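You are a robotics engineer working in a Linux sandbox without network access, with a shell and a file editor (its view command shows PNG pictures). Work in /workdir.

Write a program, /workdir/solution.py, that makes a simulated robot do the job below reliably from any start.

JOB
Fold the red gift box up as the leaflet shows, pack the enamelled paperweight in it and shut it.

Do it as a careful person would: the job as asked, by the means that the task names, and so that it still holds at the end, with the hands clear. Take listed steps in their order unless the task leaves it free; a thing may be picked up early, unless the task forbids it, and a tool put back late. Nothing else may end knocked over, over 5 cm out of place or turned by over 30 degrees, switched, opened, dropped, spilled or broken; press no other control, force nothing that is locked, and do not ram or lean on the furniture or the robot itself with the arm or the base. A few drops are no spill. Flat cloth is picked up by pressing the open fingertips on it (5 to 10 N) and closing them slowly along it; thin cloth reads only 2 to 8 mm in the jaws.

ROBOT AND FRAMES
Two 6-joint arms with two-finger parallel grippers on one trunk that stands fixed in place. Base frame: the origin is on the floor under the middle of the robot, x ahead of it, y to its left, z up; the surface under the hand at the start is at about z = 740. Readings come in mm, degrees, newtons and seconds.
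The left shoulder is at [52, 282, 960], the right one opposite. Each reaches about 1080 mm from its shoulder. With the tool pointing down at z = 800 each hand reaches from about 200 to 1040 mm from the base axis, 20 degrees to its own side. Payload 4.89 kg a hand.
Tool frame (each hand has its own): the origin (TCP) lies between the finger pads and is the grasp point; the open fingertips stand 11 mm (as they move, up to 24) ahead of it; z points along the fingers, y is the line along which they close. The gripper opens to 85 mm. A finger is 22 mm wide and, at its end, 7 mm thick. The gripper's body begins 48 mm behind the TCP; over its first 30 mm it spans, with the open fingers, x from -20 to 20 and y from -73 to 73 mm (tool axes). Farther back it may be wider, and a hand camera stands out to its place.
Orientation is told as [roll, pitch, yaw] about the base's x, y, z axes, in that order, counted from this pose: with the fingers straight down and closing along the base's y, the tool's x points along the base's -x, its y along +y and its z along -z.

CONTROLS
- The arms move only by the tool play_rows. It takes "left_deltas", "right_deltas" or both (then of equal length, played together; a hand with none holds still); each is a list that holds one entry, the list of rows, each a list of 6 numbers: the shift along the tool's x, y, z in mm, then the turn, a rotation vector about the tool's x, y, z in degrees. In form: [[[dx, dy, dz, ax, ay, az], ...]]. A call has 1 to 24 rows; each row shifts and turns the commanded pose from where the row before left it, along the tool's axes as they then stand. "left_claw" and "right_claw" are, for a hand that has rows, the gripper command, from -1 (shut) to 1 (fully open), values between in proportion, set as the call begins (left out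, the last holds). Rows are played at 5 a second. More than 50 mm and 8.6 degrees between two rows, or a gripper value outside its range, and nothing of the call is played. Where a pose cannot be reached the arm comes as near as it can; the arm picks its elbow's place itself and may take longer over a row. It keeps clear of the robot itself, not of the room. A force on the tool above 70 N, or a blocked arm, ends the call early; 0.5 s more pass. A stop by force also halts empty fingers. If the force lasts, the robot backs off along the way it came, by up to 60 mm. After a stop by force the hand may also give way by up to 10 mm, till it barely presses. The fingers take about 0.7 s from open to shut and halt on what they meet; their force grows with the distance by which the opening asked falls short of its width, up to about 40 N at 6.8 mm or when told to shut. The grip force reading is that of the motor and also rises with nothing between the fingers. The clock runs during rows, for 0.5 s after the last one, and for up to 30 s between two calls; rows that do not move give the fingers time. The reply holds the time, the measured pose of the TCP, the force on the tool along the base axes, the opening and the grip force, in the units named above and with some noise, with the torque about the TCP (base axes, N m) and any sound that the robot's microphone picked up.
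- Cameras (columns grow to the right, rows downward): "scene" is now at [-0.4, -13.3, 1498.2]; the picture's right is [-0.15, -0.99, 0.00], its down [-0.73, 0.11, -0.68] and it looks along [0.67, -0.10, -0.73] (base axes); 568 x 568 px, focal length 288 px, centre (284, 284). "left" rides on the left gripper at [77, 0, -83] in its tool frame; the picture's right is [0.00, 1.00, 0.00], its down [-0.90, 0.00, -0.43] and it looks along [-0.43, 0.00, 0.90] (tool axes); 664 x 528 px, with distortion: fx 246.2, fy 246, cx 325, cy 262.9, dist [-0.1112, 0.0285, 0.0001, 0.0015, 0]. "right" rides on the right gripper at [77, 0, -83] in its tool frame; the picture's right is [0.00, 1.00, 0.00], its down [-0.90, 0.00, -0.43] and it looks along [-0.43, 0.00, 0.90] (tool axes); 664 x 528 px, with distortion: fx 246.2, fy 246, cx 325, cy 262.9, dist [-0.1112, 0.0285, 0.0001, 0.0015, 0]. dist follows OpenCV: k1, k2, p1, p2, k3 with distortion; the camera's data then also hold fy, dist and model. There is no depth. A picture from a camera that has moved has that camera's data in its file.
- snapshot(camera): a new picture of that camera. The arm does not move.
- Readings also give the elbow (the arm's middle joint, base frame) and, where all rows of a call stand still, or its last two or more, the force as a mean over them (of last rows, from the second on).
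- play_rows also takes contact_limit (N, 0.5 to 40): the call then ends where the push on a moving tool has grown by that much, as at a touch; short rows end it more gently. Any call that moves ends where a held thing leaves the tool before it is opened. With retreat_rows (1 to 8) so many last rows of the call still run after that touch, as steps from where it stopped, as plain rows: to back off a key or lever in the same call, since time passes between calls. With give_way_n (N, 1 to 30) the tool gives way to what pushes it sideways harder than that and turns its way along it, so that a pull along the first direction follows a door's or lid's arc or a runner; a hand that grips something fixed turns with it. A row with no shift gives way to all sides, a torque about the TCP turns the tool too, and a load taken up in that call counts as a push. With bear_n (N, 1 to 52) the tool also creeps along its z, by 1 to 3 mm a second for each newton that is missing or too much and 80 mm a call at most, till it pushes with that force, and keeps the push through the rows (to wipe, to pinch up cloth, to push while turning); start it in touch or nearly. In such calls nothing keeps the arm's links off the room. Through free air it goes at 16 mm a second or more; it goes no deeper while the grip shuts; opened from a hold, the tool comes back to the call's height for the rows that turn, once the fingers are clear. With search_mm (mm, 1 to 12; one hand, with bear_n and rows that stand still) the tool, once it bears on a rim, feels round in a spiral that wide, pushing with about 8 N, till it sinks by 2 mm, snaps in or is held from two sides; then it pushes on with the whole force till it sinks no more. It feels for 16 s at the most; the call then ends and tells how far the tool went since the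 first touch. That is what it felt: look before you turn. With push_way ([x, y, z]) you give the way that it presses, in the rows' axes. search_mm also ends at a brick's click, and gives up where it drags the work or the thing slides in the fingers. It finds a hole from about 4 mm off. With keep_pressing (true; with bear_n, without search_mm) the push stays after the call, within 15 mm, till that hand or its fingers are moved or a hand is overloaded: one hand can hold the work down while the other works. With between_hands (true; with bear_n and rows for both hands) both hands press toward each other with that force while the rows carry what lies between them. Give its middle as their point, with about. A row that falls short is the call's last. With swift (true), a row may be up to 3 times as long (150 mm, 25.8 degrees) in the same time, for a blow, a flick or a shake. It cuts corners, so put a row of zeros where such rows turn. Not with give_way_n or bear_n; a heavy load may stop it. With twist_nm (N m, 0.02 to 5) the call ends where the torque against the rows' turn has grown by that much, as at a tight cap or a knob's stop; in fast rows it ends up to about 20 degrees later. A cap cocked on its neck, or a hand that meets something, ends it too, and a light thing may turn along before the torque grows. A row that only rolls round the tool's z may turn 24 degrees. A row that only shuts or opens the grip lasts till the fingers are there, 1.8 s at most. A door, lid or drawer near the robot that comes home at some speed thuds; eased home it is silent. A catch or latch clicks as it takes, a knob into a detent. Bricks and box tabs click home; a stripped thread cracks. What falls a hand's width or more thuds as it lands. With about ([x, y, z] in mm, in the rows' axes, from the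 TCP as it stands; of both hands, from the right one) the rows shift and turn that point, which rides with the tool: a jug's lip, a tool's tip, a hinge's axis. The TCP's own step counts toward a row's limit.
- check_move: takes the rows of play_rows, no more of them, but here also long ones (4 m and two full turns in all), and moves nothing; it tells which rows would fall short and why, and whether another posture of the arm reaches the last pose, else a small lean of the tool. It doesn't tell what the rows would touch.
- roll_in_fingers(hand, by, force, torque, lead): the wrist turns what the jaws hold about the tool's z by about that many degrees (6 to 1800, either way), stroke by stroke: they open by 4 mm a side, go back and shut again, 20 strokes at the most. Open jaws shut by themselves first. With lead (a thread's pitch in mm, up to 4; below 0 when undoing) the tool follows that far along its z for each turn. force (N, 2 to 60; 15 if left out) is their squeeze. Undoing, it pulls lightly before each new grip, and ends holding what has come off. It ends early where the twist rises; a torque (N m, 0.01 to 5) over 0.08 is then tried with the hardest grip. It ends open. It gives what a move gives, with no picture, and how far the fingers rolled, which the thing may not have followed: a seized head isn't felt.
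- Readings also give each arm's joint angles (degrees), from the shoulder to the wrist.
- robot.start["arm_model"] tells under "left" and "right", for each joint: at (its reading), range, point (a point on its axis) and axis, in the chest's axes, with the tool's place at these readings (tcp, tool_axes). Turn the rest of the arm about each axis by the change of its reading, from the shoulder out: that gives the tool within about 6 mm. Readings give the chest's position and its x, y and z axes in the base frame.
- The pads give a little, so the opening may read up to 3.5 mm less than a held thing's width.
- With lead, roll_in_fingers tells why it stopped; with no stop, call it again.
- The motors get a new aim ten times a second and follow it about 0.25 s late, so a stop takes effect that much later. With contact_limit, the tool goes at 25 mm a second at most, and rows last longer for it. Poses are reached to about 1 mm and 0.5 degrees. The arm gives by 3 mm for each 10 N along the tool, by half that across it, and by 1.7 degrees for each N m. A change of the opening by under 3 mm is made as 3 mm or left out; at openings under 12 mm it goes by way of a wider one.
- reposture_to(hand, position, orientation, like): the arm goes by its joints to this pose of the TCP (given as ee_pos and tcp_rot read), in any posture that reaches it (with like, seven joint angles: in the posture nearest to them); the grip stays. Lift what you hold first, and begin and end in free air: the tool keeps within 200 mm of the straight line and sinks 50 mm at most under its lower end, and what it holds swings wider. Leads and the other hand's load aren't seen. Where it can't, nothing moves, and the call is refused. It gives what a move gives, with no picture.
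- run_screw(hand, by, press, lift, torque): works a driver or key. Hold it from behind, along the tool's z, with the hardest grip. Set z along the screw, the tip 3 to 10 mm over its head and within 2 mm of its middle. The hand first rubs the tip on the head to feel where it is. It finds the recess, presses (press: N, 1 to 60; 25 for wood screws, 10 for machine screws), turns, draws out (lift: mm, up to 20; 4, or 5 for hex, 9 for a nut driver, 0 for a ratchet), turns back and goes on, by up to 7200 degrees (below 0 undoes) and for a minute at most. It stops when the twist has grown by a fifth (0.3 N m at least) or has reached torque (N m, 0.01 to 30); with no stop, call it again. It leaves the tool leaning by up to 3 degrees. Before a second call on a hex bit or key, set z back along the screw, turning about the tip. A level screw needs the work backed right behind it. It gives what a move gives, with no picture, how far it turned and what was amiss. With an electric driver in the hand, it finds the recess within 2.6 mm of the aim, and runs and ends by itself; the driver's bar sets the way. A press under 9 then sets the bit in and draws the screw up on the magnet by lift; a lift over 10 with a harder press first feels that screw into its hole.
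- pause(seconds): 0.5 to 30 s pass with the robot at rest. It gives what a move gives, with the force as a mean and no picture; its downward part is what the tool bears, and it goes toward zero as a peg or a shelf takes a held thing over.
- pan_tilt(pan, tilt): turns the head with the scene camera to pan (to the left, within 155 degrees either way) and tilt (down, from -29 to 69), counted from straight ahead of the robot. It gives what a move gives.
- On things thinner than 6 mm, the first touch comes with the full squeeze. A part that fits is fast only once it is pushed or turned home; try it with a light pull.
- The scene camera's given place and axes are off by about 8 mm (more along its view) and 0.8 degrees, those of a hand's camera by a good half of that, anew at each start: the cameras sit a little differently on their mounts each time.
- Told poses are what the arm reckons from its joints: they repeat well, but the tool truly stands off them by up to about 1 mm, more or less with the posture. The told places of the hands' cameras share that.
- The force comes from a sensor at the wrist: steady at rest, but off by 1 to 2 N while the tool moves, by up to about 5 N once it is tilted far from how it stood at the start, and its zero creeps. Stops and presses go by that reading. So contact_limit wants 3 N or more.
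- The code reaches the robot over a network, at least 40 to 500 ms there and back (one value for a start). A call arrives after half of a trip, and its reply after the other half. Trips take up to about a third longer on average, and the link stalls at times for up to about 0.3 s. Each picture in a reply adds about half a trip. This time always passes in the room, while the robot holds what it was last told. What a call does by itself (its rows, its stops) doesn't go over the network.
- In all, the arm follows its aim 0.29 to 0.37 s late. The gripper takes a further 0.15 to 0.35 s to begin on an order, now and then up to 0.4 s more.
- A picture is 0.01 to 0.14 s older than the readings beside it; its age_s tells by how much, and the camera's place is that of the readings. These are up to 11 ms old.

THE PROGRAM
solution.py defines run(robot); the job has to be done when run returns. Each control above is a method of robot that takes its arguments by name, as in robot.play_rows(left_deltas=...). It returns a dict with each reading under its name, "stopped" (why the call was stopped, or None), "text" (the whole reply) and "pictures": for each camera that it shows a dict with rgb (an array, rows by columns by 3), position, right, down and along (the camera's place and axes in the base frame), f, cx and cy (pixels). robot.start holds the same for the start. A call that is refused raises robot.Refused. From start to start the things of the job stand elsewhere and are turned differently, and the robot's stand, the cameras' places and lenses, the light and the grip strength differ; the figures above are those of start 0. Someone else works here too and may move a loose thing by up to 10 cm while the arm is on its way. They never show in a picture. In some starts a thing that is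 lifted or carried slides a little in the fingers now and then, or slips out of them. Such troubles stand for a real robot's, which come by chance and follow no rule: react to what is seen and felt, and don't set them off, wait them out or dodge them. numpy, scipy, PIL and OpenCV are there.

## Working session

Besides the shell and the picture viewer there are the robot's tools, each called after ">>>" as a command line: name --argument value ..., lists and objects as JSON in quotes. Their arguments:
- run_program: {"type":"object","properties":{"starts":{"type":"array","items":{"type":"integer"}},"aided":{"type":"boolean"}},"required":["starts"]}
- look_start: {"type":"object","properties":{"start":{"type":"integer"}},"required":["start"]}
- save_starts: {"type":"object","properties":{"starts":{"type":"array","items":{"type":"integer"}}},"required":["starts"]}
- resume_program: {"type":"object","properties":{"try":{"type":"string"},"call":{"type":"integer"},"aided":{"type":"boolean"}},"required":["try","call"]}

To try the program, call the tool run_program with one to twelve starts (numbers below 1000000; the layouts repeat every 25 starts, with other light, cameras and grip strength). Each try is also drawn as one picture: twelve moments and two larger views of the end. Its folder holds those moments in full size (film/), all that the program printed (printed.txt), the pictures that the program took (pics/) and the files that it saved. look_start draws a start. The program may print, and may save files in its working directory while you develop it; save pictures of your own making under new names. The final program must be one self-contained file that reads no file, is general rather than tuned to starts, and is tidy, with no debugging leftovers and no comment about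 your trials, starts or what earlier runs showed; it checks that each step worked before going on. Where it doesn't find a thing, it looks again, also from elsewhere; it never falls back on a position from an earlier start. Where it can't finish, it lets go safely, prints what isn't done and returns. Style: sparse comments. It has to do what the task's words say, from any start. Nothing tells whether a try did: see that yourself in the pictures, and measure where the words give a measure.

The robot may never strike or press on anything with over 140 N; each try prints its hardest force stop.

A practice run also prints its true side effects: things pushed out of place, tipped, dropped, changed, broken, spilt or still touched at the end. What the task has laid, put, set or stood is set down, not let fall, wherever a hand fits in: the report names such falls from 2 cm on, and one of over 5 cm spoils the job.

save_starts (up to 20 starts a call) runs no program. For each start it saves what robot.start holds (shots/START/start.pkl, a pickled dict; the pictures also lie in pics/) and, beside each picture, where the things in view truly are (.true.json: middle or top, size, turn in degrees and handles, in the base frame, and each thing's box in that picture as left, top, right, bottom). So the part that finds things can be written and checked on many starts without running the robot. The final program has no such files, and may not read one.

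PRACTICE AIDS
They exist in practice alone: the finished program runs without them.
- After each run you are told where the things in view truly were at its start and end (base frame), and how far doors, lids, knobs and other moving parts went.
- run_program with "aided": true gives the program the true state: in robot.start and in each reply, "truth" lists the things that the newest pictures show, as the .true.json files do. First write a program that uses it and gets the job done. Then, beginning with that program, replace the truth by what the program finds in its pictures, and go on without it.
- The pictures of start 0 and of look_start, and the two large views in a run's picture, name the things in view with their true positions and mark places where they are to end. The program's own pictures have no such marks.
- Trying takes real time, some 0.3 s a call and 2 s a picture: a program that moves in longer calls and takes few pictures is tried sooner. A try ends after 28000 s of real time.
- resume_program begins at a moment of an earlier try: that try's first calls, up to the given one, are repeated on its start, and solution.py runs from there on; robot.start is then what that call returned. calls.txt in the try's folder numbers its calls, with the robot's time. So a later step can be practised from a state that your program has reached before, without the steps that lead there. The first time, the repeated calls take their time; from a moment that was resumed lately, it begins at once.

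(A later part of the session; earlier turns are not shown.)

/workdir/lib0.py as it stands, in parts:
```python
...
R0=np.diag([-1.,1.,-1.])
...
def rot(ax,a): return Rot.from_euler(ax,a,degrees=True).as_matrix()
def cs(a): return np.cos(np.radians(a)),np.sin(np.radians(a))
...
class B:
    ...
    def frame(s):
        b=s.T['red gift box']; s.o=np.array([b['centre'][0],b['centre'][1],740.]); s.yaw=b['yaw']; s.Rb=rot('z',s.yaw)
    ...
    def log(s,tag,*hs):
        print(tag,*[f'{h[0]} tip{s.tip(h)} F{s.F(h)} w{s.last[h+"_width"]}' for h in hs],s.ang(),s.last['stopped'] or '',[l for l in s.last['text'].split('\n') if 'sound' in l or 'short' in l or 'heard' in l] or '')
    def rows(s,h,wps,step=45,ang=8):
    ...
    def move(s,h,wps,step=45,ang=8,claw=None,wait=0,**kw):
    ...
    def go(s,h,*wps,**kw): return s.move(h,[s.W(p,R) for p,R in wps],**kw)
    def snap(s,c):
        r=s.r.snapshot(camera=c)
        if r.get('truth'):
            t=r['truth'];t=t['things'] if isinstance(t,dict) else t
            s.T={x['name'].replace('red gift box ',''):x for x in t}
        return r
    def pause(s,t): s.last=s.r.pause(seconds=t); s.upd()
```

>>> run_program --starts '[4]' --aided true

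```text
start 4: the program ran to its end; ended at 49 s after 29 calls; force stops 0; side effects: gift is still touched; picture: runs/004_start4/film.png
truly, at the start (base frame, mm): red gift box middle [720.0, 64.0, 741.0], turned -113.0 degrees; enamelled paperweight middle [793.0, -244.0, 751.0], turned -22.0 degrees; red gift box inside top [722.0, 63.0, 743.0], turned -113.0 degrees; red gift box left front ear middle [690.0, 199.0, 741.0], turned to -0.0 degrees (shut 90.0, open 0.0); red gift box inner wall middle [602.0, 113.0, 741.0], turned to 0.0 degrees (shut 90.0, open 0.0); red gift box wall top middle [625.0, 104.0, 741.0], turned to -0.0 degrees (shut 90.0, open 0.0); red gift box front wall middle [648.0, 94.0, 741.0], turned to -0.0 degrees (shut 90.0, open 0.0); red gift box left side middle [764.0, 168.0, 741.0], turned to 0.0 degrees (shut 90.0, open 0.0); red gift box left back ear middle [835.0, 138.0, 741.0], turned to 0.0 degrees (shut 90.0, open 0.0); red gift box right front ear middle [602.0, -9.0, 741.0], turned to -0.0 degrees (shut 90.0, open 0.0); red gift box back wall middle [792.0, 33.0, 741.0], turned to -0.0 degrees (shut 90.0, open 0.0); red gift box right side middle [676.0, -41.0, 741.0], turned to 0.0 degrees (shut 90.0, open 0.0); red gift box right back ear middle [748.0, -70.0, 741.0], turned to 0.0 degrees (shut 90.0, open 0.0); red gift box right lid wing middle [822.0, -90.0, 741.0], turned to 0.0 degrees (shut 90.0, open 0.0); red gift box left lid wing middle [902.0, 99.0, 741.0], turned to 0.0 degrees (shut 90.0, open 0.0); red gift box lid middle [860.0, 5.0, 741.0], turned to -0.0 degrees (shut 90.0, open 0.0)
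truly, at the end (base frame, mm): red gift box middle [721.0, 64.0, 741.0], turned -113.0 degrees; enamelled paperweight middle [793.0, -244.0, 751.0], turned -22.0 degrees; red gift box inside top [723.0, 63.0, 743.0], turned -113.0 degrees; red gift box right side middle [677.0, -41.0, 742.0], turned to 0.4 degrees (shut 90.0, open 0.0); red gift box left side middle [765.0, 168.0, 741.0], turned to 0.1 degrees (shut 90.0, open 0.0); red gift box front wall middle [649.0, 94.0, 742.0], turned to 0.0 degrees (shut 90.0, open 0.0); red gift box back wall middle [793.0, 33.0, 741.0], turned to 0.1 degrees (shut 90.0, open 0.0); red gift box right back ear middle [749.0, -70.0, 742.0], turned to 0.0 degrees (shut 90.0, open 0.0); red gift box right front ear middle [603.0, -9.0, 742.0], turned to -0.0 degrees (shut 90.0, open 0.0); red gift box left back ear middle [836.0, 138.0, 742.0], turned to 0.1 degrees (shut 90.0, open 0.0); red gift box left front ear middle [691.0, 199.0, 742.0], turned to 0.0 degrees (shut 90.0, open 0.0); red gift box wall top middle [626.0, 104.0, 742.0], turned to -0.0 degrees (shut 90.0, open 0.0); red gift box inner wall middle [603.0, 113.0, 742.0], turned to -0.0 degrees (shut 90.0, open 0.0); red gift box lid middle [860.0, 5.0, 742.0], turned to -0.0 degrees (shut 90.0, open 0.0); red gift box right lid wing middle [823.0, -90.0, 742.0], turned to -0.0 degrees (shut 90.0, open 0.0); red gift box left lid wing middle [902.0, 99.0, 742.0], turned to -0.0 degrees (shut 90.0, open 0.0)
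truly, parts that move: red gift box left front ear turns from 90 (shut) to 0 (open) degrees: -0 at the start, -0 to -0 on the way, 0 at the end; red gift box inner wall turns from 90 (shut) to 0 (open) degrees: 0 at the start, 0 to 0 on the way, -0 at the end; red gift box wall top turns from 90 (shut) to 0 (open) degrees: -0 at the start, -0 to -0 on the way, -0 at the end; red gift box front wall turns from 90 (shut) to 0 (open) degrees: -0 at the start, -0 to -0 on the way, 0 at the end; red gift box left side turns from 90 (shut) to 0 (open) degrees: 0 at the start, 0 to 0.1 on the way, 0.1 at the end; red gift box left back ear turns from 90 (shut) to 0 (open) degrees: 0 at the start, 0 to 0.1 on the way, 0.1 at the end; red gift box right front ear turns from 90 (shut) to 0 (open) degrees: -0 at the start, -0 to -0 on the way, -0 at the end; red gift box back wall turns from 90 (shut) to 0 (open) degrees: -0 at the start, -0 to 0.1 on the way, 0.1 at the end
.9  -0.2   7.4] F[-0.5 -1.   0. ] w0.0  | [720.0, 64.0, 741.0] -113.0 t0 stopped in row 7 (left hand): the force on the tool changed by as much as was asked; the commanded pose now lies on the row's line, as far along as the tool got 
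clock: 11.0
left_ee_pos: [735.4, 101.0, 769.1]
left_tcp_rot: [0.1, -25.2, -112.9]
left_force: [-0.7, 0.8, 0.0]
left_ft_torque: [-0.16, 0.0, 0.07]
left_width: 0.0
left_gripper_force: 23.8
left_joint an
press l tip[-29.9  -0.2   6.9] F[ 1.6 -6.6 19.4] w0.0  | [720.0, 64.0, 741.0] -113.0 t0  
touch r tip[152.6  -0.1  -0.1] F[ 0.4 -0.2  0.3] w0.0  | [720.0, 64.0, 741.0] -113.0 t0 stopped in row 9 (right hand): the force on the tool changed by as much as was asked; the commanded pose now lies on the row's line, as far along as the tool got 
touch r tip[152.6  -0.    0.2] F[0.3 0.1 0.1] w0.0  | [720.0, 64.0, 741.0] -113.0 t0  
up r tip[151.8  -0.4   1.8] F[ 0.5  0.  -0.3] w0.0  | [720.0, 64.0, 741.0] -113.0 t0  
up r tip[151.8  -0.5   1.8] F[ 0.1  0.  -0.4] w0.0  | [720.0, 64.0, 741.0] -113.0 t0  
up r tip[151.9  -0.1   0.7] F[ 0.3 -0.3  0.2] w0.0  | [720.0, 64.0, 741.0] -113.0 t0  
up r tip[151.9  -0.1   0.7] F[0.9 0.  0.1] w0.0  | [721.0, 64.0, 741.0] -113.0 t0  
x149 r tip[148.8  -0.    1.1] F[ 0.3 -0.2  0.1] w0.0  | [721.0, 64.0, 741.0] -113.0 t0  
x148 r tip[147.8  -0.1   0.9] F[ 0.8 -0.  -0.1] w0.0  | [721.0, 64.0, 741.0] -113.0 t0  
x147 r tip[146.9   0.4   1.3] F[ 0.   0.  -0.4] w0.0  | [721.0, 64.0, 741.0] -113.0 t0  
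x146 r tip[146.    0.2   0.9] F[ 0.4 -0.4 -0.2] w0.0  | [721.0, 64.0, 741.0] -113.0 t0  
x145 r tip[145.5   0.4   0.8] F[2.9 0.  0.7] w0.0  | [721.0, 64.0, 741.0] -113.0 t0  
x144.5 r tip[145.2   0.2   1. ] F[ 3.   1.1 -0.3] w0.0  | [721.0, 64.0, 741.0] -113.0 t0  
a4 r tip[145.3  -0.    3.3] F[ 3.9 -0.6 -0.7] w0.0 rs=3 | [721.0, 64.0, 741.0] -113.0 t0  
a8 r tip[145.2   0.2   5.8] F[ 3.2  0.1 -1. ] w0.0 rs=6 | [721.0, 64.0, 741.0] -113.0 t0  
a12 r tip[143.9   0.    9.6] F[ 0.2 -0.1 -0.4] w0.0  | [721.0, 64.0, 741.0] -113.0 t0  
a16 r tip[143.2   0.2  12.6] F[ 0.3  0.2 -0.1] w0.0  | [721.0, 64.0, 741.0] -113.0 t0  
a20 r tip[142.7   0.   15.8] F[-0.  -0.2 -0.5] w0.0  | [721.0, 64.0, 741.0] -113.0 t0  
a30 r tip[139.4  -0.3  22.8] F[ 0.3 -0.5 -1. ] w0.0  | [721.0, 64.0, 741.0] -113.0 t0  
a40 r tip[134.9   0.2  28.7] F[ 0.2 -0.  -0.2] w0.0  | [721.0, 64.0, 741.0] -113.0 t0  
end l tip[-30.2   0.5   6.9] F[ 0.4 -4.3 20.2] w0.0 r tip[134.9   0.2  28.7] F[ 0.2 -0.  -0.2] w0.0  | [721.0, 64.0, 741.0] -113.0 t0
```

```bash
cd /workdir; sed -i "s/s.last\['stopped'\] or ''/(s.last['stopped'] or '')[:70]/" lib0.py; cat > exp.py <<'E'
def run(robot):
    b=B(robot); b.frame(); print(b.o,b.yaw)
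    RL=rot('y',-25)@rot('z',0)@R0
    RR=rot('z',180)@R0
    b.go('left',((-30,0,100),RL),claw=-1)
    b.go('right',((152,0,100),RR),claw=-1,wait=2)
    b.go('left',((-30,0,15),RL))
    b.go('left',((-30,0,-5),RL),contact_limit=4,step=3)
    b.move('left',[b.cmd['left']],wait=4,bear_n=25,keep_pressing=True,push_way=list(map(float,(b.Rb@RL).T@[0,0,-1]))); b.log('press','left')
    z=.4
    b.go('right',((152,0,12),RR),((152,0,z),RR),wait=2); b.log('down','right')
    b.snap('right')
    for x in (146,145,144,143.5):
        b.go('right',((x,0,z),RR),wait=2); b.log(f'x{x}','right')
    def arc(a,r=41.): 
        c,s=cs(a); return ((91.5+11+r*c+1.*s,0,1.4+r*s-1.*c),RR)
    b.go('right',*[arc(a) for a in range(4,21,4)]); b.log('a20','right')
    b.go('right',*[arc(a) for a in range(24,41,4)]); b.log('a40','right')
    b.go('right',arc(40),wait=3); b.log('a40','right')
    b.go('right',arc(40,50),wait=3); b.log('rel','right')
    b.go('right',((160,0,5),RR),wait=3); b.log('rel','right');b.snap('right');b.snap('left')
    b.pause(5); b.log('5s','right')
    # vertical face pushes the panel
    for x in (130,125,120,115,110,105): 
        b.go('right',((x+11,0,8 if x>115 else 20),RR),wait=3,step=8); b.log(f'x{x}','right')
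    b.go('right',((150,0,20),RR),wait=3); b.log('rel','right')
    for x in (105,100,96,93): 
        b.go('right',((x+11,0,30),RR),wait=3,step=8); b.log(f'x{x}','right')
    b.go('right',((150,0,30),RR),wait=3); b.log('rel','right')
    b.pause(10); b.log('10s','right')
    for x in (93,88,83,78): 
        b.go('right',((x+11,0,30),RR),wait=3,step=8); b.log(f'x{x}','right')
    b.go('right',((150,0,30),RR),wait=3); b.log('rel','right')
    b.pause(10); b.log('10s','right')
    b.go('right',((100,0,30),RR),step=8)
    for x in (78,70,60): 
        b.go('right',((x+11,0,25),RR),wait=3,step=8); b.log(f'x{x}','right')
    b.go('right',((150,0,30),RR),wait=3); b.log('rel','right')
    b.pause(10); b.log('10s','right')
    b.pause(30); b.log('40s','right')
    b.snap('right');b.snap('left'); b.snap('scene'); b.log('end','left','right')
E
cat lib0.py exp.py > solution.py
```

```text
(no output)
```

>>> run_program --starts '[4]' --aided true

```text
start 4: the program ran to its end; ended at 149 s after 48 calls; force stops 0; side effects: gift is still touched; picture: runs/005_start4/film.png
truly, at the start (base frame, mm): red gift box middle [720.0, 64.0, 741.0], turned -113.0 degrees; enamelled paperweight middle [793.0, -244.0, 751.0], turned -22.0 degrees; red gift box inside top [722.0, 63.0, 743.0], turned -113.0 degrees; red gift box left front ear middle [690.0, 199.0, 741.0], turned to -0.0 degrees (shut 90.0, open 0.0); red gift box inner wall middle [602.0, 113.0, 741.0], turned to 0.0 degrees (shut 90.0, open 0.0); red gift box wall top middle [625.0, 104.0, 741.0], turned to -0.0 degrees (shut 90.0, open 0.0); red gift box front wall middle [648.0, 94.0, 741.0], turned to -0.0 degrees (shut 90.0, open 0.0); red gift box left side middle [764.0, 168.0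, 741.0], turned to 0.0 degrees (shut 90.0, open 0.0); red gift box left back ear middle [835.0, 138.0, 741.0], turned to 0.0 degrees (shut 90.0, open 0.0); red gift box right front ear middle [602.0, -9.0, 741.0], turned to -0.0 degrees (shut 90.0, open 0.0); red gift box back wall middle [792.0, 33.0, 741.0], turned to -0.0 degrees (shut 90.0, open 0.0); red gift box right side middle [676.0, -41.0, 741.0], turned to 0.0 degrees (shut 90.0, open 0.0); red gift box right back ear middle [748.0, -70.0, 741.0], turned to 0.0 degrees (shut 90.0, open 0.0); red gift box right lid wing middle [822.0, -90.0, 741.0], turned to 0.0 degrees (shut 90.0, open 0.0); red gift box left lid wing middle [902.0, 99.0, 741.0], turned to 0.0 degrees (shut 90.0, open 0.0); red gift box lid middle [860.0, 5.0, 741.0], turned to -0.0 degrees (shut 90.0, open 0.0)
truly, at the end (base frame, mm): red gift box middle [722.0, 64.0, 741.0], turned -113.0 degrees; enamelled paperweight middle [793.0, -244.0, 751.0], turned -22.0 degrees; red gift box inside top [724.0, 63.0, 743.0], turned -113.0 degrees; red gift box right side middle [678.0, -40.0, 742.0], turned to 0.2 degrees (shut 90.0, open 0.0); red gift box left side middle [766.0, 168.0, 742.0], turned to 0.1 degrees (shut 90.0, open 0.0); red gift box front wall middle [650.0, 94.0, 742.0], turned to 0.0 degrees (shut 90.0, open 0.0); red gift box back wall middle [794.0, 33.0, 741.0], turned to 0.1 degrees (shut 90.0, open 0.0); red gift box right back ear middle [749.0, -70.0, 742.0], turned to 0.1 degrees (shut 90.0, open 0.0); red gift box right front ear middle [604.0, -9.0, 742.0], turned to -0.0 degrees (shut 90.0, open 0.0); red gift box left back ear middle [838.0, 137.0, 742.0], turned to 0.1 degrees (shut 90.0, open 0.0);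 red gift box left front ear middle [692.0, 199.0, 742.0], turned to 0.0 degrees (shut 90.0, open 0.0); red gift box wall top middle [627.0, 104.0, 742.0], turned to -0.0 degrees (shut 90.0, open 0.0); red gift box inner wall middle [605.0, 114.0, 742.0], turned to -0.0 degrees (shut 90.0, open 0.0); red gift box lid middle [861.0, 5.0, 742.0], turned to -0.1 degrees (shut 90.0, open 0.0); red gift box left lid wing middle [904.0, 98.0, 741.0], turned to 0.0 degrees (shut 90.0, open 0.0); red gift box right lid wing middle [823.0, -91.0, 742.0], turned to -0.0 degrees (shut 90.0, open 0.0)
truly, parts that move: red gift box left front ear turns from 90 (shut) to 0 (open) degrees: -0 at the start, -0 to -0 on the way, 0 at the end; red gift box inner wall turns from 90 (shut) to 0 (open) degrees: 0 at the start, 0 to 0 on the way, -0 at the end; red gift box wall top turns from 90 (shut) to 0 (open) degrees: -0 at the start, -0 to -0 on the way, -0 at the end; red gift box front wall turns from 90 (shut) to 0 (open) degrees: -0 at the start, -0 to -0 on the way, 0 at the end; red gift box left side turns from 90 (shut) to 0 (open) degrees: 0 at the start, 0 to 0.1 on the way, 0.1 at the end; red gift box left back ear turns from 90 (shut) to 0 (open) degrees: 0 at the start, 0 to 0.1 on the way, 0.1 at the end; red gift box right front ear turns from 90 (shut) to 0 (open) degrees: -0 at the start, -0 to -0 on the way, -0 at the end; red gift box back wall turns from 90 (shut) to 0 (open) degrees: -0 at the start, -0 to 0.1 on the way, 0.1 at the end
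 
rel r tip[160.9   0.2   5.3] F[ 0.2 -0.2  0. ] w0.0  | [721.0, 64.0, 741.0] -113.0 t0  
5s r tip[160.9   0.2   5.3] F[ 0.3 -0.1 -0.1] w0.0  | [721.0, 64.0, 741.0] -113.0 t0  
x130 r tip[141.7   0.4   7.7] F[ 0.4 -0.1 -0.2] w0.0  | [721.0, 64.0, 741.0] -113.0 t0  
x125 r tip[136.5   0.8   8.1] F[ 0.3 -0.2 -0.1] w0.0  | [721.0, 64.0, 741.0] -113.0 t0  
x120 r tip[131.6   0.    8.2] F[ 0.3 -0.2 -0.3] w0.0  | [721.0, 64.0, 741.0] -113.0 t0  
x115 r tip[127.4   0.4  19.6] F[-0.2 -0.1 -0.3] w0.0  | [721.0, 64.0, 741.0] -113.0 t0  
x110 r tip[121.9   0.7  19.6] F[ 0.8 -0.5 -0.1] w0.0  | [721.0, 64.0, 741.0] -113.0 t0  
x105 r tip[116.9   0.9  19.6] F[ 0.1 -0.3 -0.7] w0.0  | [721.0, 64.0, 741.0] -113.0 t0  
rel r tip[150.5   0.2  19.7] F[-0.1 -0.2 -0.3] w0.0  | [721.0, 64.0, 741.0] -113.0 t0  
x105 r tip[116.7   1.   30.1] F[ 0.2  0.6 -0.7] w0.0  | [721.0, 64.0, 741.0] -113.0 t0  
x100 r tip[111.8   0.4  30.2] F[ 0.6  0.1 -0.5] w0.0  | [721.0, 64.0, 741.0] -113.0 t0  
x96 r tip[108.2   1.3  29.5] F[ 0.9 -0.5 -0.1] w0.0  | [721.0, 64.0, 741.0] -113.0 t0  
x93 r tip[105.2   0.7  30.1] F[ 0.6 -0.1 -0.1] w0.0  | [721.0, 64.0, 741.0] -113.0 t0  
rel r tip[150.3   0.5  30.4] F[-0.2  0.1 -0.2] w0.0  | [721.0, 64.0, 741.0] -113.0 t0  
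10s r tip[150.2   0.5  30.4] F[-0.2  0.  -0.1] w0.0  | [721.0, 64.0, 741.0] -113.0 t0  
x93 r tip[104.7   0.6  30. ] F[-0.3 -0.4 -0.6] w0.0  | [722.0, 64.0, 741.0] -113.0 t0  
x88 r tip[99.2  1.1 30.2] F[ 0.8  0.2 -0.5] w0.0  | [722.0, 64.0, 741.0] -113.0 t0  
x83 r tip[94.5  0.9 29.7] F[ 0.4  0.5 -0.3] w0.0  | [722.0, 64.0, 741.0] -113.0 t0  
x78 r tip[89.6  0.8 29.8] F[ 0.7 -0.3 -0.1] w0.0  | [722.0, 64.0, 741.0] -113.0 t0  
rel r tip[150.3   0.5  30. ] F[-0.  -0.7 -0.8] w0.0  | [722.0, 64.0, 741.0] -113.0 t0  
10s r tip[150.2   0.5  30. ] F[-0.1 -0.3 -0.5] w0.0  | [722.0, 64.0, 741.0] -113.0 t0  
x78 r tip[89.8  0.9 24.7] F[ 0.6 -0.4 -0.2] w0.0  | [722.0, 64.0, 741.0] -113.0 t0  
x70 r tip[81.8  0.5 24.7] F[0.7 0.4 0.1] w0.0  | [722.0, 64.0, 741.0] -113.0 t0  
x60 r tip[71.9  1.1 24.3] F[ 0.3 -0.4 -0.3] w0.0  | [722.0, 64.0, 741.0] -113.0 t0  
rel r tip[150.6   0.9  29.9] F[-0.3 -0.3 -0.6] w0.0  | [722.0, 64.0, 741.0] -113.0 t0  
10s r tip[150.6   0.8  29.8] F[ 0.  -0.3 -0.5] w0.0  | [722.0, 64.0, 741.0] -113.0 t0  
40s r tip[150.5   0.8  29.8] F[ 0.3 -0.5 -0.5] w0.0  | [722.0, 64.0, 741.0] -113.0 t0  
end l tip[-30.6   1.7   6.8] F[ 0.7 -2.4 24.3] w0.0 r tip[150.5   0.8  29.8] F[ 0.3 -0.5 -0.5] w0.0  | [722.0, 64.0, 741.0] -113.0 t0
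```

```bash
cd /workdir; cat $(ls -d runs/* | tail -1)/printed.txt | cut -c1-150
```

```text
[720.  64. 740.] -113.0
press l tip[-29.9  -0.1   6.9] F[ 2.3 -7.8 23.8] w0.0  | [720.0, 64.0, 741.0] -113.0 t0  
down r tip[152.5  -0.4   1.1] F[-0.3  0.1 -0.3] w0.0  | [720.0, 64.0, 741.0] -113.0 t0  
x146 r tip[146.9  -0.4   0.8] F[ 0.3 -0.1  0. ] w0.0  | [720.0, 64.0, 741.0] -113.0 t0  
x145 r tip[145.9  -0.1   1.3] F[ 0.5 -0.3 -0.1] w0.0  | [720.0, 64.0, 741.0] -113.0 t0  
x144 r tip[145.4   0.1   1. ] F[ 2.6 -0.2  0.3] w0.0  | [721.0, 64.0, 741.0] -113.0 t0  
x143.5 r tip[145.4   0.2   1.1] F[ 3.7 -0.8  1.2] w0.0  | [721.0, 64.0, 741.0] -113.0 t0  
a20 r tip[141.8   0.8  14.4] F[ 0.8 -0.  -0.5] w0.0  | [721.0, 64.0, 741.0] -113.0 t0  
a40 r tip[135.1   0.2  26.9] F[ 0.2 -0.  -0.1] w0.0  | [721.0, 64.0, 741.0] -113.0 t0  
a40 r tip[135.1   0.4  26.9] F[ 0.4  0.3 -0.1] w0.0  | [721.0, 64.0, 741.0] -113.0 t0  
rel r tip[142.1   0.5  32.5] F[-0.2 -0.1  0.2] w0.0  | [721.0, 64.0, 741.0] -113.0 t0  
rel r tip[160.9   0.2   5.3] F[ 0.2 -0.2  0. ] w0.0  | [721.0, 64.0, 741.0] -113.0 t0  
5s r tip[160.9   0.2   5.3] F[ 0.3 -0.1 -0.1] w0.0  | [721.0, 64.0, 741.0] -113.0 t0  
x130 r tip[141.7   0.4   7.7] F[ 0.4 -0.1 -0.2] w0.0  | [721.0, 64.0, 741.0] -113.0 t0  
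x125 r tip[136.5   0.8   8.1] F[ 0.3 -0.2 -0.1] w0.0  | [721.0, 64.0, 741.0] -113.0 t0  
x120 r tip[131.6   0.    8.2] F[ 0.3 -0.2 -0.3] w0.0  | [721.0, 64.0, 741.0] -113.0 t0  
x115 r tip[127.4   0.4  19.6] F[-0.2 -0.1 -0.3] w0.0  | [721.0, 64.0, 741.0] -113.0 t0  
x110 r tip[121.9   0.7  19.6] F[ 0.8 -0.5 -0.1] w0.0  | [721.0, 64.0, 741.0] -113.0 t0  
x105 r tip[116.9   0.9  19.6] F[ 0.1 -0.3 -0.7] w0.0  | [721.0, 64.0, 741.0] -113.0 t0  
rel r tip[150.5   0.2  19.7] F[-0.1 -0.2 -0.3] w0.0  | [721.0, 64.0, 741.0] -113.0 t0  
x105 r tip[116.7   1.   30.1] F[ 0.2  0.6 -0.7] w0.0  | [721.0, 64.0, 741.0] -113.0 t0  
x100 r tip[111.8   0.4  30.2] F[ 0.6  0.1 -0.5] w0.0  | [721.0, 64.0, 741.0] -113.0 t0  
x96 r tip[108.2   1.3  29.5] F[ 0.9 -0.5 -0.1] w0.0  | [721.0, 64.0, 741.0] -113.0 t0  
x93 r tip[105.2   0.7  30.1] F[ 0.6 -0.1 -0.1] w0.0  | [721.0, 64.0, 741.0] -113.0 t0  
rel r tip[150.3   0.5  30.4] F[-0.2  0.1 -0.2] w0.0  | [721.0, 64.0, 741.0] -113.0 t0  
10s r tip[150.2   0.5  30.4] F[-0.2  0.  -0.1] w0.0  | [721.0, 64.0, 741.0] -113.0 t0  
x93 r tip[104.7   0.6  30. ] F[-0.3 -0.4 -0.6] w0.0  | [722.0, 64.0, 741.0] -113.0 t0  
x88 r tip[99.2  1.1 30.2] F[ 0.8  0.2 -0.5] w0.0  | [722.0, 64.0, 741.0] -113.0 t0  
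x83 r tip[94.5  0.9 29.7] F[ 0.4  0.5 -0.3] w0.0  | [722.0, 64.0, 741.0] -113.0 t0  
x78 r tip[89.6  0.8 29.8] F[ 0.7 -0.3 -0.1] w0.0  | [722.0, 64.0, 741.0] -113.0 t0  
rel r tip[150.3   0.5  30. ] F[-0.  -0.7 -0.8] w0.0  | [722.0, 64.0, 741.0] -113.0 t0  
10s r tip[150.2   0.5  30. ] F[-0.1 -0.3 -0.5] w0.0  | [722.0, 64.0, 741.0] -113.0 t0  
x78 r tip[89.8  0.9 24.7] F[ 0.6 -0.4 -0.2] w0.0  | [722.0, 64.0, 741.0] -113.0 t0  
x70 r tip[81.8  0.5 24.7] F[0.7 0.4 0.1] w0.0  | [722.0, 64.0, 741.0] -113.0 t0  
x60 r tip[71.9  1.1 24.3] F[ 0.3 -0.4 -0.3] w0.0  | [722.0, 64.0, 741.0] -113.0 t0  
rel r tip[150.6   0.9  29.9] F[-0.3 -0.3 -0.6] w0.0  | [722.0, 64.0, 741.0] -113.0 t0  
10s r tip[150.6   0.8  29.8] F[ 0.  -0.3 -0.5] w0.0  | [722.0, 64.0, 741.0] -113.0 t0  
40s r tip[150.5   0.8  29.8] F[ 0.3 -0.5 -0.5] w0.0  | [722.0, 64.0, 741.0] -113.0 t0  
end l tip[-30.6   1.7   6.8] F[ 0.7 -2.4 24.3] w0.0 r tip[150.5   0.8  29.8] F[ 0.3 -0.5 -0.5] w0.0  | [722.0, 64.0, 741.0] -113.0 t0  
```

```bash
cd /workdir; cat > exp.py <<'E'
def run(robot):
    b=B(robot); b.frame()
    RL=rot('y',-20)@rot('z',0)@R0
    RR=rot('z',180)@R0
    b.go('left',((-30,0,100),RL),claw=-1)
    b.go('right',((152,0,100),RR),claw=-1,wait=2)
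    b.go('left',((-30,0,15),RL))
    b.go('left',((-30,0,-5),RL),contact_limit=4,step=3)
    b.move('left',[b.cmd['left']],wait=4,bear_n=30,keep_pressing=True); b.log('press','left')
    for z,dep in ((-1,3),(-1,5),(-1,7)):
        b.go('right',((152,0,12),RR),((152,0,z),RR),wait=2); b.log('down','right')
        b.go('right',((146-dep,0,z),RR),wait=2,step=3); b.log(f'dep{dep}','right')
        def arc(a,r=43.5-dep): 
            c,s=cs(a); return ((91.5+11+r*c+1.*s,0,z+1+r*s-1.*c),RR)
        for a0 in (0,4,8,12,20,30):
            b.go('right',*[arc(a) for a in np.linspace(a0,a0+(4 if a0<12 else 8 if a0==12 else 10),3)[1:]]); b.log(f' a{a0}','right')
        b.go('right',arc(40,55),wait=3); b.log('rel','right')
        if b.T['right side']['now']>5: break
    b.snap('right');b.snap('left')
E
cat lib0.py exp.py > solution.py; cat > last.sh <<'E'
cat $(ls -d /workdir/runs/* | tail -1)/printed.txt | cut -c1-${1:-170}
E
chmod +x last.sh
```

```text
(no output)
```

>>> run_program --starts '[4]' --aided true

```text
start 4: the program ran to its end; ended at 44 s after 25 calls; force stops 0; side effects: gift is still touched; picture: runs/006_start4/film.png
truly, at the start (base frame, mm): red gift box middle [720.0, 64.0, 741.0], turned -113.0 degrees; enamelled paperweight middle [793.0, -244.0, 751.0], turned -22.0 degrees; red gift box inside top [722.0, 63.0, 743.0], turned -113.0 degrees; red gift box left front ear middle [690.0, 199.0, 741.0], turned to -0.0 degrees (shut 90.0, open 0.0); red gift box inner wall middle [602.0, 113.0, 741.0], turned to 0.0 degrees (shut 90.0, open 0.0); red gift box wall top middle [625.0, 104.0, 741.0], turned to -0.0 degrees (shut 90.0, open 0.0); red gift box front wall middle [648.0, 94.0, 741.0], turned to -0.0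 degrees (shut 90.0, open 0.0); red gift box left side middle [764.0, 168.0, 741.0], turned to 0.0 degrees (shut 90.0, open 0.0); red gift box left back ear middle [835.0, 138.0, 741.0], turned to 0.0 degrees (shut 90.0, open 0.0); red gift box right front ear middle [602.0, -9.0, 741.0], turned to -0.0 degrees (shut 90.0, open 0.0); red gift box back wall middle [792.0, 33.0, 741.0], turned to -0.0 degrees (shut 90.0, open 0.0); red gift box right side middle [676.0, -41.0, 741.0], turned to 0.0 degrees (shut 90.0, open 0.0); red gift box right back ear middle [748.0, -70.0, 741.0], turned to 0.0 degrees (shut 90.0, open 0.0); red gift box right lid wing middle [822.0, -90.0, 741.0], turned to 0.0 degrees (shut 90.0, open 0.0); red gift box left lid wing middle [902.0, 99.0, 741.0], turned to 0.0 degrees (shut 90.0, open 0.0); red gift box lid middle [860.0, 5.0, 741.0], turned to -0.0 degrees (shut 90.0, open 0.0)
truly, at the end (base frame, mm): red gift box middle [721.0, 62.0, 741.0], turned -113.0 degrees; enamelled paperweight middle [793.0, -244.0, 751.0], turned -22.0 degrees; red gift box inside top [723.0, 62.0, 743.0], turned -113.0 degrees; red gift box right side middle [678.0, -42.0, 747.0], turned to 14.9 degrees (shut 90.0, open 0.0); red gift box left side middle [765.0, 167.0, 741.0], turned to 0.1 degrees (shut 90.0, open 0.0); red gift box back wall middle [793.0, 32.0, 741.0], turned to 0.1 degrees (shut 90.0, open 0.0); red gift box front wall middle [649.0, 92.0, 742.0], turned to 0.0 degrees (shut 90.0, open 0.0); red gift box right back ear middle [749.0, -71.0, 747.0], turned to 0.1 degrees (shut 90.0, open 0.0); red gift box right front ear middle [604.0, -10.0, 747.0], turned to -0.0 degrees (shut 90.0, open 0.0); red gift box left back ear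 middle [836.0, 136.0, 742.0], turned to 0.1 degrees (shut 90.0, open 0.0); red gift box wall top middle [626.0, 102.0, 742.0], turned to -0.0 degrees (shut 90.0, open 0.0); red gift box left front ear middle [691.0, 197.0, 742.0], turned to 0.0 degrees (shut 90.0, open 0.0); red gift box inner wall middle [603.0, 112.0, 742.0], turned to -0.0 degrees (shut 90.0, open 0.0); red gift box lid middle [861.0, 4.0, 742.0], turned to -0.0 degrees (shut 90.0, open 0.0); red gift box left lid wing middle [902.0, 97.0, 742.0], turned to -0.0 degrees (shut 90.0, open 0.0); red gift box right lid wing middle [823.0, -92.0, 742.0], turned to -0.0 degrees (shut 90.0, open 0.0)
truly, parts that move: red gift box left front ear turns from 90 (shut) to 0 (open) degrees: -0 at the start, -0 to -0 on the way, 0 at the end; red gift box inner wall turns from 90 (shut) to 0 (open) degrees: 0 at the start, 0 to 0 on the way, -0 at the end; red gift box wall top turns from 90 (shut) to 0 (open) degrees: -0 at the start, -0 to -0 on the way, -0 at the end; red gift box front wall turns from 90 (shut) to 0 (open) degrees: -0 at the start, -0 to -0 on the way, 0 at the end; red gift box left side turns from 90 (shut) to 0 (open) degrees: 0 at the start, 0 to 0.1 on the way, 0.1 at the end; red gift box left back ear turns from 90 (shut) to 0 (open) degrees: 0 at the start, 0 to 0.1 on the way, 0.1 at the end; red gift box right front ear turns from 90 (shut) to 0 (open) degrees: -0 at the start, -0 to -0 on the way, -0 at the end; red gift box back wall turns from 90 (shut) to 0 (open) degrees: -0 at the start, -0 to 0.1 on the way, 0.1 at the end
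press l tip[-29.2   1.    5.7] F[-9.9 -8.1 28.4] w0.0  | [720.0, 63.0, 741.0] -113.0 t0  
down r tip[152.2   0.   -0.3] F[-0.3  0.1 -0.2] w0.0  | [720.0, 63.0, 741.0] -113.0 t0  
dep3 r tip[146.4  -0.1  -0.4] F[ 7.5 -1.9  2.5] w0.0  | [720.0, 63.0, 741.0] -113.0 t0  
 a0 r tip[146.3  -0.1   1. ] F[ 8.   0.7 -0.6] w0.0 rs=2 | [721.0, 63.0, 741.0] -113.0 t0  
 a4 r tip[146.3  -0.3   3.7] F[ 7.6  0.8 -1.2] w0.0 rs=5 | [721.0, 63.0, 741.0] -113.0 t0  
 a8 r tip[145.9  -0.1   6.2] F[ 8.2 -1.  -1.8] w0.0 rs=9 | [721.0, 63.0, 741.0] -113.0 t0  
 a12 r tip[144.9   0.1  11.8] F[ 9.1 -0.5 -1.6] w0.0 rs=16 | [721.0, 63.0, 741.0] -113.0 t0  
 a20 r tip[138.7   0.1  20.3] F[ 0.5  0.1 -0.7] w0.0 rs=2 | [721.0, 63.0, 741.0] -113.0 t0  
 a30 r tip[134.3   0.5  25.3] F[ 0.2 -0.1  0. ] w0.0 rs=2 | [721.0, 62.0, 741.0] -113.0 t0  
rel r tip[145.7   1.   34.1] F[-0.1  0.1  0. ] w0.0 rs=2 | [721.0, 62.0, 741.0] -113.0 t0  
down r tip[152.5   0.4  -0.5] F[-0.   0.9  1.2] w0.0 rs=2 | [721.0, 62.0, 741.0] -113.0 t0  
dep5 r tip[146.9   0.6  -0.1] F[15.5 -1.4  4.3] w0.0 rs=2 | [721.0, 62.0, 741.0] -113.0 t0  
 a0 r tip[146.8   0.7   0.2] F[14.9 -0.6  0.5] w0.0 rs=3 | [721.0, 62.0, 741.0] -113.0 t0  
 a4 r tip[146.4   0.9   2.6] F[14.1 -0.5  0. ] w0.0 rs=6 | [721.0, 62.0, 741.0] -113.0 t0  
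 a8 r tip[146.4   0.9   4.9] F[13.8 -0.3 -0.2] w0.0 rs=9 | [721.0, 62.0, 741.0] -113.0 t0  
 a12 r tip[145.    0.9  10.9] F[15.1  0.   0.6] w0.0 rs=17 | [721.0, 62.0, 741.0] -113.0 t0  
 a20 r tip[142.    1.   17.9] F[14.9 -0.5  2.5] w0.0 rs=27 | [721.0, 62.0, 741.0] -113.0 t0  
 a30 r tip[137.4   0.7  25.6] F[14.6 -1.5  5.9] w0.0 rs=40 | [721.0, 62.0, 741.0] -113.0 t0  
rel r tip[145.2   1.2  34.5] F[-0.2  0.2 -0.1] w0.0 rs=15 | [721.0, 62.0, 741.0] -113.0 t0
```

```bash
cd /workdir; cat > exp.py <<'E'
def run(robot):
    b=B(robot); b.snap('right'); b.frame()
    RR=rot('z',180)@R0
    def arc(a,r=43.5,dz=-9): 
        c,s=cs(a); return ((91.5+11+r*c+1.*s,0,1.4+r*s+dz),RR)
    b.go('right',((152,0,20),RR),((152,0,3),RR),arc(15,42.5),wait=1); b.log('in','right')
    b.go('right',*[arc(a,42.5) for a in range(20,61,5)]); b.log('60','right')
    b.go('right',*[arc(a,42.5) for a in range(65,91,5)],wait=2); b.log('90','right')
    b.go('right',((140,0,33),RR),wait=2); b.log('rel','right')
    def push(a,r=33):
        c,s=cs(a); return ((91.5+11+r*c+1.35*s,0,1.4+r*s-1.35*c),RR)
    b.go('right',push(80),push(90),wait=3,step=8); b.log('90','right')
    b.pause(20); b.log('90 held','right')
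    b.go('right',((140,0,33),RR),wait=2); b.log('rel','right')
    b.pause(20); b.log('20s','right')
    for a in (105,120,120,135):
        b.go('right',*[push(x) for x in np.arange(75,a+1,15)],wait=3,step=8); b.log(f'{a}','right')
        b.go('right',push(90),((130,0,33),RR),wait=2); b.log('rel','right')
    b.pause(30); b.log('30s','right')
    b.snap('right');b.snap('left')
E
cat lib0.py exp.py > solution.py
```

```text
(no output)
```

>>> resume_program --try "runs/006_start4" --call 25 --aided true

```text
start 4: the program ran to its end; ended at 153 s after 20 calls; force stops 0; side effects: gift is still touched; picture: runs/007_start4/film.png
truly, at the start (base frame, mm): red gift box middle [720.0, 64.0, 741.0], turned -113.0 degrees; enamelled paperweight middle [793.0, -244.0, 751.0], turned -22.0 degrees; red gift box inside top [722.0, 63.0, 743.0], turned -113.0 degrees; red gift box left front ear middle [690.0, 199.0, 741.0], turned to -0.0 degrees (shut 90.0, open 0.0); red gift box inner wall middle [602.0, 113.0, 741.0], turned to 0.0 degrees (shut 90.0, open 0.0); red gift box wall top middle [625.0, 104.0, 741.0], turned to -0.0 degrees (shut 90.0, open 0.0); red gift box front wall middle [648.0, 94.0, 741.0], turned to -0.0 degrees (shut 90.0, open 0.0); red gift box left side middle [764.0, 168.0, 741.0], turned to 0.0 degrees (shut 90.0, open 0.0); red gift box left back ear middle [835.0, 138.0, 741.0], turned to 0.0 degrees (shut 90.0, open 0.0); red gift box right front ear middle [602.0, -9.0, 741.0], turned to -0.0 degrees (shut 90.0, open 0.0); red gift box back wall middle [792.0, 33.0, 741.0], turned to -0.0 degrees (shut 90.0, open 0.0); red gift box right side middle [676.0, -41.0, 741.0], turned to 0.0 degrees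 (shut 90.0, open 0.0); red gift box right back ear middle [748.0, -70.0, 741.0], turned to 0.0 degrees (shut 90.0, open 0.0); red gift box right lid wing middle [822.0, -90.0, 741.0], turned to 0.0 degrees (shut 90.0, open 0.0); red gift box left lid wing middle [902.0, 99.0, 741.0], turned to 0.0 degrees (shut 90.0, open 0.0); red gift box lid middle [860.0, 5.0, 741.0], turned to -0.0 degrees (shut 90.0, open 0.0)
truly, at the end (base frame, mm): red gift box middle [721.0, 60.0, 741.0], turned -113.0 degrees; enamelled paperweight middle [793.0, -244.0, 751.0], turned -22.0 degrees; red gift box inside top [723.0, 59.0, 743.0], turned -113.0 degrees; red gift box right side middle [680.0, -39.0, 757.0], turned to 44.3 degrees (shut 90.0, open 0.0); red gift box left side middle [765.0, 164.0, 742.0], turned to 0.2 degrees (shut 90.0, open 0.0); red gift box back wall middle [794.0, 30.0, 741.0], turned to 0.1 degrees (shut 90.0, open 0.0); red gift box right front ear middle [606.0, -7.0, 757.0], turned to -0.0 degrees (shut 90.0, open 0.0); red gift box front wall middle [649.0, 90.0, 742.0], turned to 0.0 degrees (shut 90.0, open 0.0); red gift box right back ear middle [752.0, -68.0, 756.0], turned to 0.0 degrees (shut 90.0, open 0.0); red gift box left back ear middle [837.0, 134.0, 742.0], turned to 0.1 degrees (shut 90.0, open 0.0); red gift box wall top middle [626.0, 100.0, 742.0], turned to -0.0 degrees (shut 90.0, open 0.0); red gift box left front ear middle [691.0, 195.0, 742.0], turned to 0.0 degrees (shut 90.0, open 0.0); red gift box inner wall middle [604.0, 109.0, 742.0], turned to -0.0 degrees (shut 90.0, open 0.0); red gift box lid middle [861.0, 2.0, 742.0], turned to -0.1 degrees (shut 90.0, open 0.0); red gift box right lid wing middle [823.0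, -94.0, 742.0], turned to -0.0 degrees (shut 90.0, open 0.0); red gift box left lid wing middle [903.0, 95.0, 741.0], turned to 0.0 degrees (shut 90.0, open 0.0)
truly, parts that move: red gift box left front ear turns from 90 (shut) to 0 (open) degrees: -0 at the start, -0 to -0 on the way, 0 at the end; red gift box inner wall turns from 90 (shut) to 0 (open) degrees: 0 at the start, 0 to 0 on the way, -0 at the end; red gift box wall top turns from 90 (shut) to 0 (open) degrees: -0 at the start, -0 to -0 on the way, -0 at the end; red gift box front wall turns from 90 (shut) to 0 (open) degrees: -0 at the start, -0 to -0 on the way, 0 at the end; red gift box left side turns from 90 (shut) to 0 (open) degrees: 0 at the start, 0 to 0.2 on the way, 0.2 at the end; red gift box left back ear turns from 90 (shut) to 0 (open) degrees: 0 at the start, 0 to 0.1 on the way, 0.1 at the end; red gift box right front ear turns from 90 (shut) to 0 (open) degrees: -0 at the start, -0 to -0 on the way, -0 at the end; red gift box back wall turns from 90 (shut) to 0 (open) degrees: -0 at the start, -0 to 0.1 on the way, 0.1 at the end
in r tip[144.2  -0.2   3.3] F[ 0.5  0.  -0.3] w0.0 rs=15 | [721.0, 62.0, 741.0] -113.0 t0  
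60 r tip[125.8  -0.5  30. ] F[5.2 0.3 2.2] w0.0 rs=59 | [721.0, 62.0, 741.0] -113.0 t0  
90 r tip[104.1  -0.3  35.8] F[3.1 1.  0.2] w0.0 rs=90 | [721.0, 62.0, 741.0] -113.0 t0  
rel r tip[140.4   0.1  32.9] F[0.  0.  0.3] w0.0 rs=45 | [721.0, 62.0, 741.0] -113.0 t0  
90 r tip[104.3  -0.9  34. ] F[ 0.4  0.1 -0.7] w0.0 rs=45 | [721.0, 62.0, 741.0] -113.0 t0  
90 held r tip[104.3  -1.   34.1] F[ 0.3 -0.3 -0.4] w0.0 rs=45 | [721.0, 61.0, 741.0] -113.0 t0  
rel r tip[140.2  -0.7  32.7] F[-0.2  0.3 -0.3] w0.0 rs=45 | [721.0, 61.0, 741.0] -113.0 t0  
20s r tip[140.1  -0.7  32.7] F[ 0.1 -0.3  0.2] w0.0 rs=45 | [721.0, 61.0, 741.0] -113.0 t0  
105 r tip[95.9 -0.5 33.6] F[ 0.2 -0.2 -0.3] w0.0 rs=44 | [721.0, 61.0, 741.0] -113.0 t0  
rel r tip[130.9  -0.1  32.8] F[ 0.1 -0.1 -0.5] w0.0 rs=44 | [721.0, 61.0, 741.0] -113.0 t0  
120 r tip[87.6 -0.4 30.5] F[ 0.5 -0.2 -0.2] w0.0 rs=44 | [721.0, 61.0, 741.0] -113.0 t0  
rel r tip[130.6  -0.1  32.8] F[ 0.1 -0.2 -0.2] w0.0 rs=44 | [721.0, 61.0, 741.0] -113.0 t0  
120 r tip[88.4 -0.5 30.3] F[0.  0.2 0.1] w0.0 rs=44 | [721.0, 61.0, 741.0] -113.0 t0  
rel r tip[130.8  -0.2  32.6] F[-0.1  0.1 -0.5] w0.0 rs=44 | [721.0, 61.0, 741.0] -113.0 t0  
135 r tip[81.5 -0.1 25.8] F[ 0.6 -0.3 -0.5] w0.0 rs=44 | [721.0, 61.0, 741.0] -113.0 t0  
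rel r tip[130.8  -0.2  32.4] F[-0.2 -0.1 -0.5] w0.0 rs=44 | [721.0, 60.0, 741.0] -113.0 t0  
30s r tip[130.9  -0.3  32.3] F[-0.1  0.1  0. ] w0.0 rs=44 | [721.0, 60.0, 741.0] -113.0 t0
```

```bash
cd /workdir; cat > exp.py <<'E'
def run(robot):
    b=B(robot); b.snap('right'); b.frame()
    RR=rot('z',180)@R0
    def arc(a,r=43.5,dz=-9): 
        c,s=cs(a); return ((91.5+11+r*c+1.*s,0,1.4+r*s+dz),RR)
    def push(a,r=34):
        if a<=90: return arc(a,42.5)
        c,s=cs(a); return ((91.5+11+r*c+1.35*s,0,1.4+r*s-1.35*c),RR)
    b.go('right',((152,0,20),RR),((152,0,3),RR),arc(15,42.5),wait=1)
    a0=15
    for a,hold in ((60,0),(90,0),(90,20),(90,0),(105,0),(120,0),(135,0),(150,0),(165,0),(175,0)):
        b.go('right',*[push(x) for x in np.arange(a,a0-10,-7.5)[::-1]],wait=3,step=8); b.log(f'{a}','right')
        if hold: b.pause(hold);b.log('held','right')
        b.go('right',*[push(x) for x in np.arange(a,max(a/2-20,10),-7.5)],wait=2); b.log('   rel','right')
        a0=b.T['right side']['now']
    b.pause(30); b.log('30s','right')
    b.snap('right');b.snap('left')
E
cat lib0.py exp.py > solution.py
```

```text
(no output)
```

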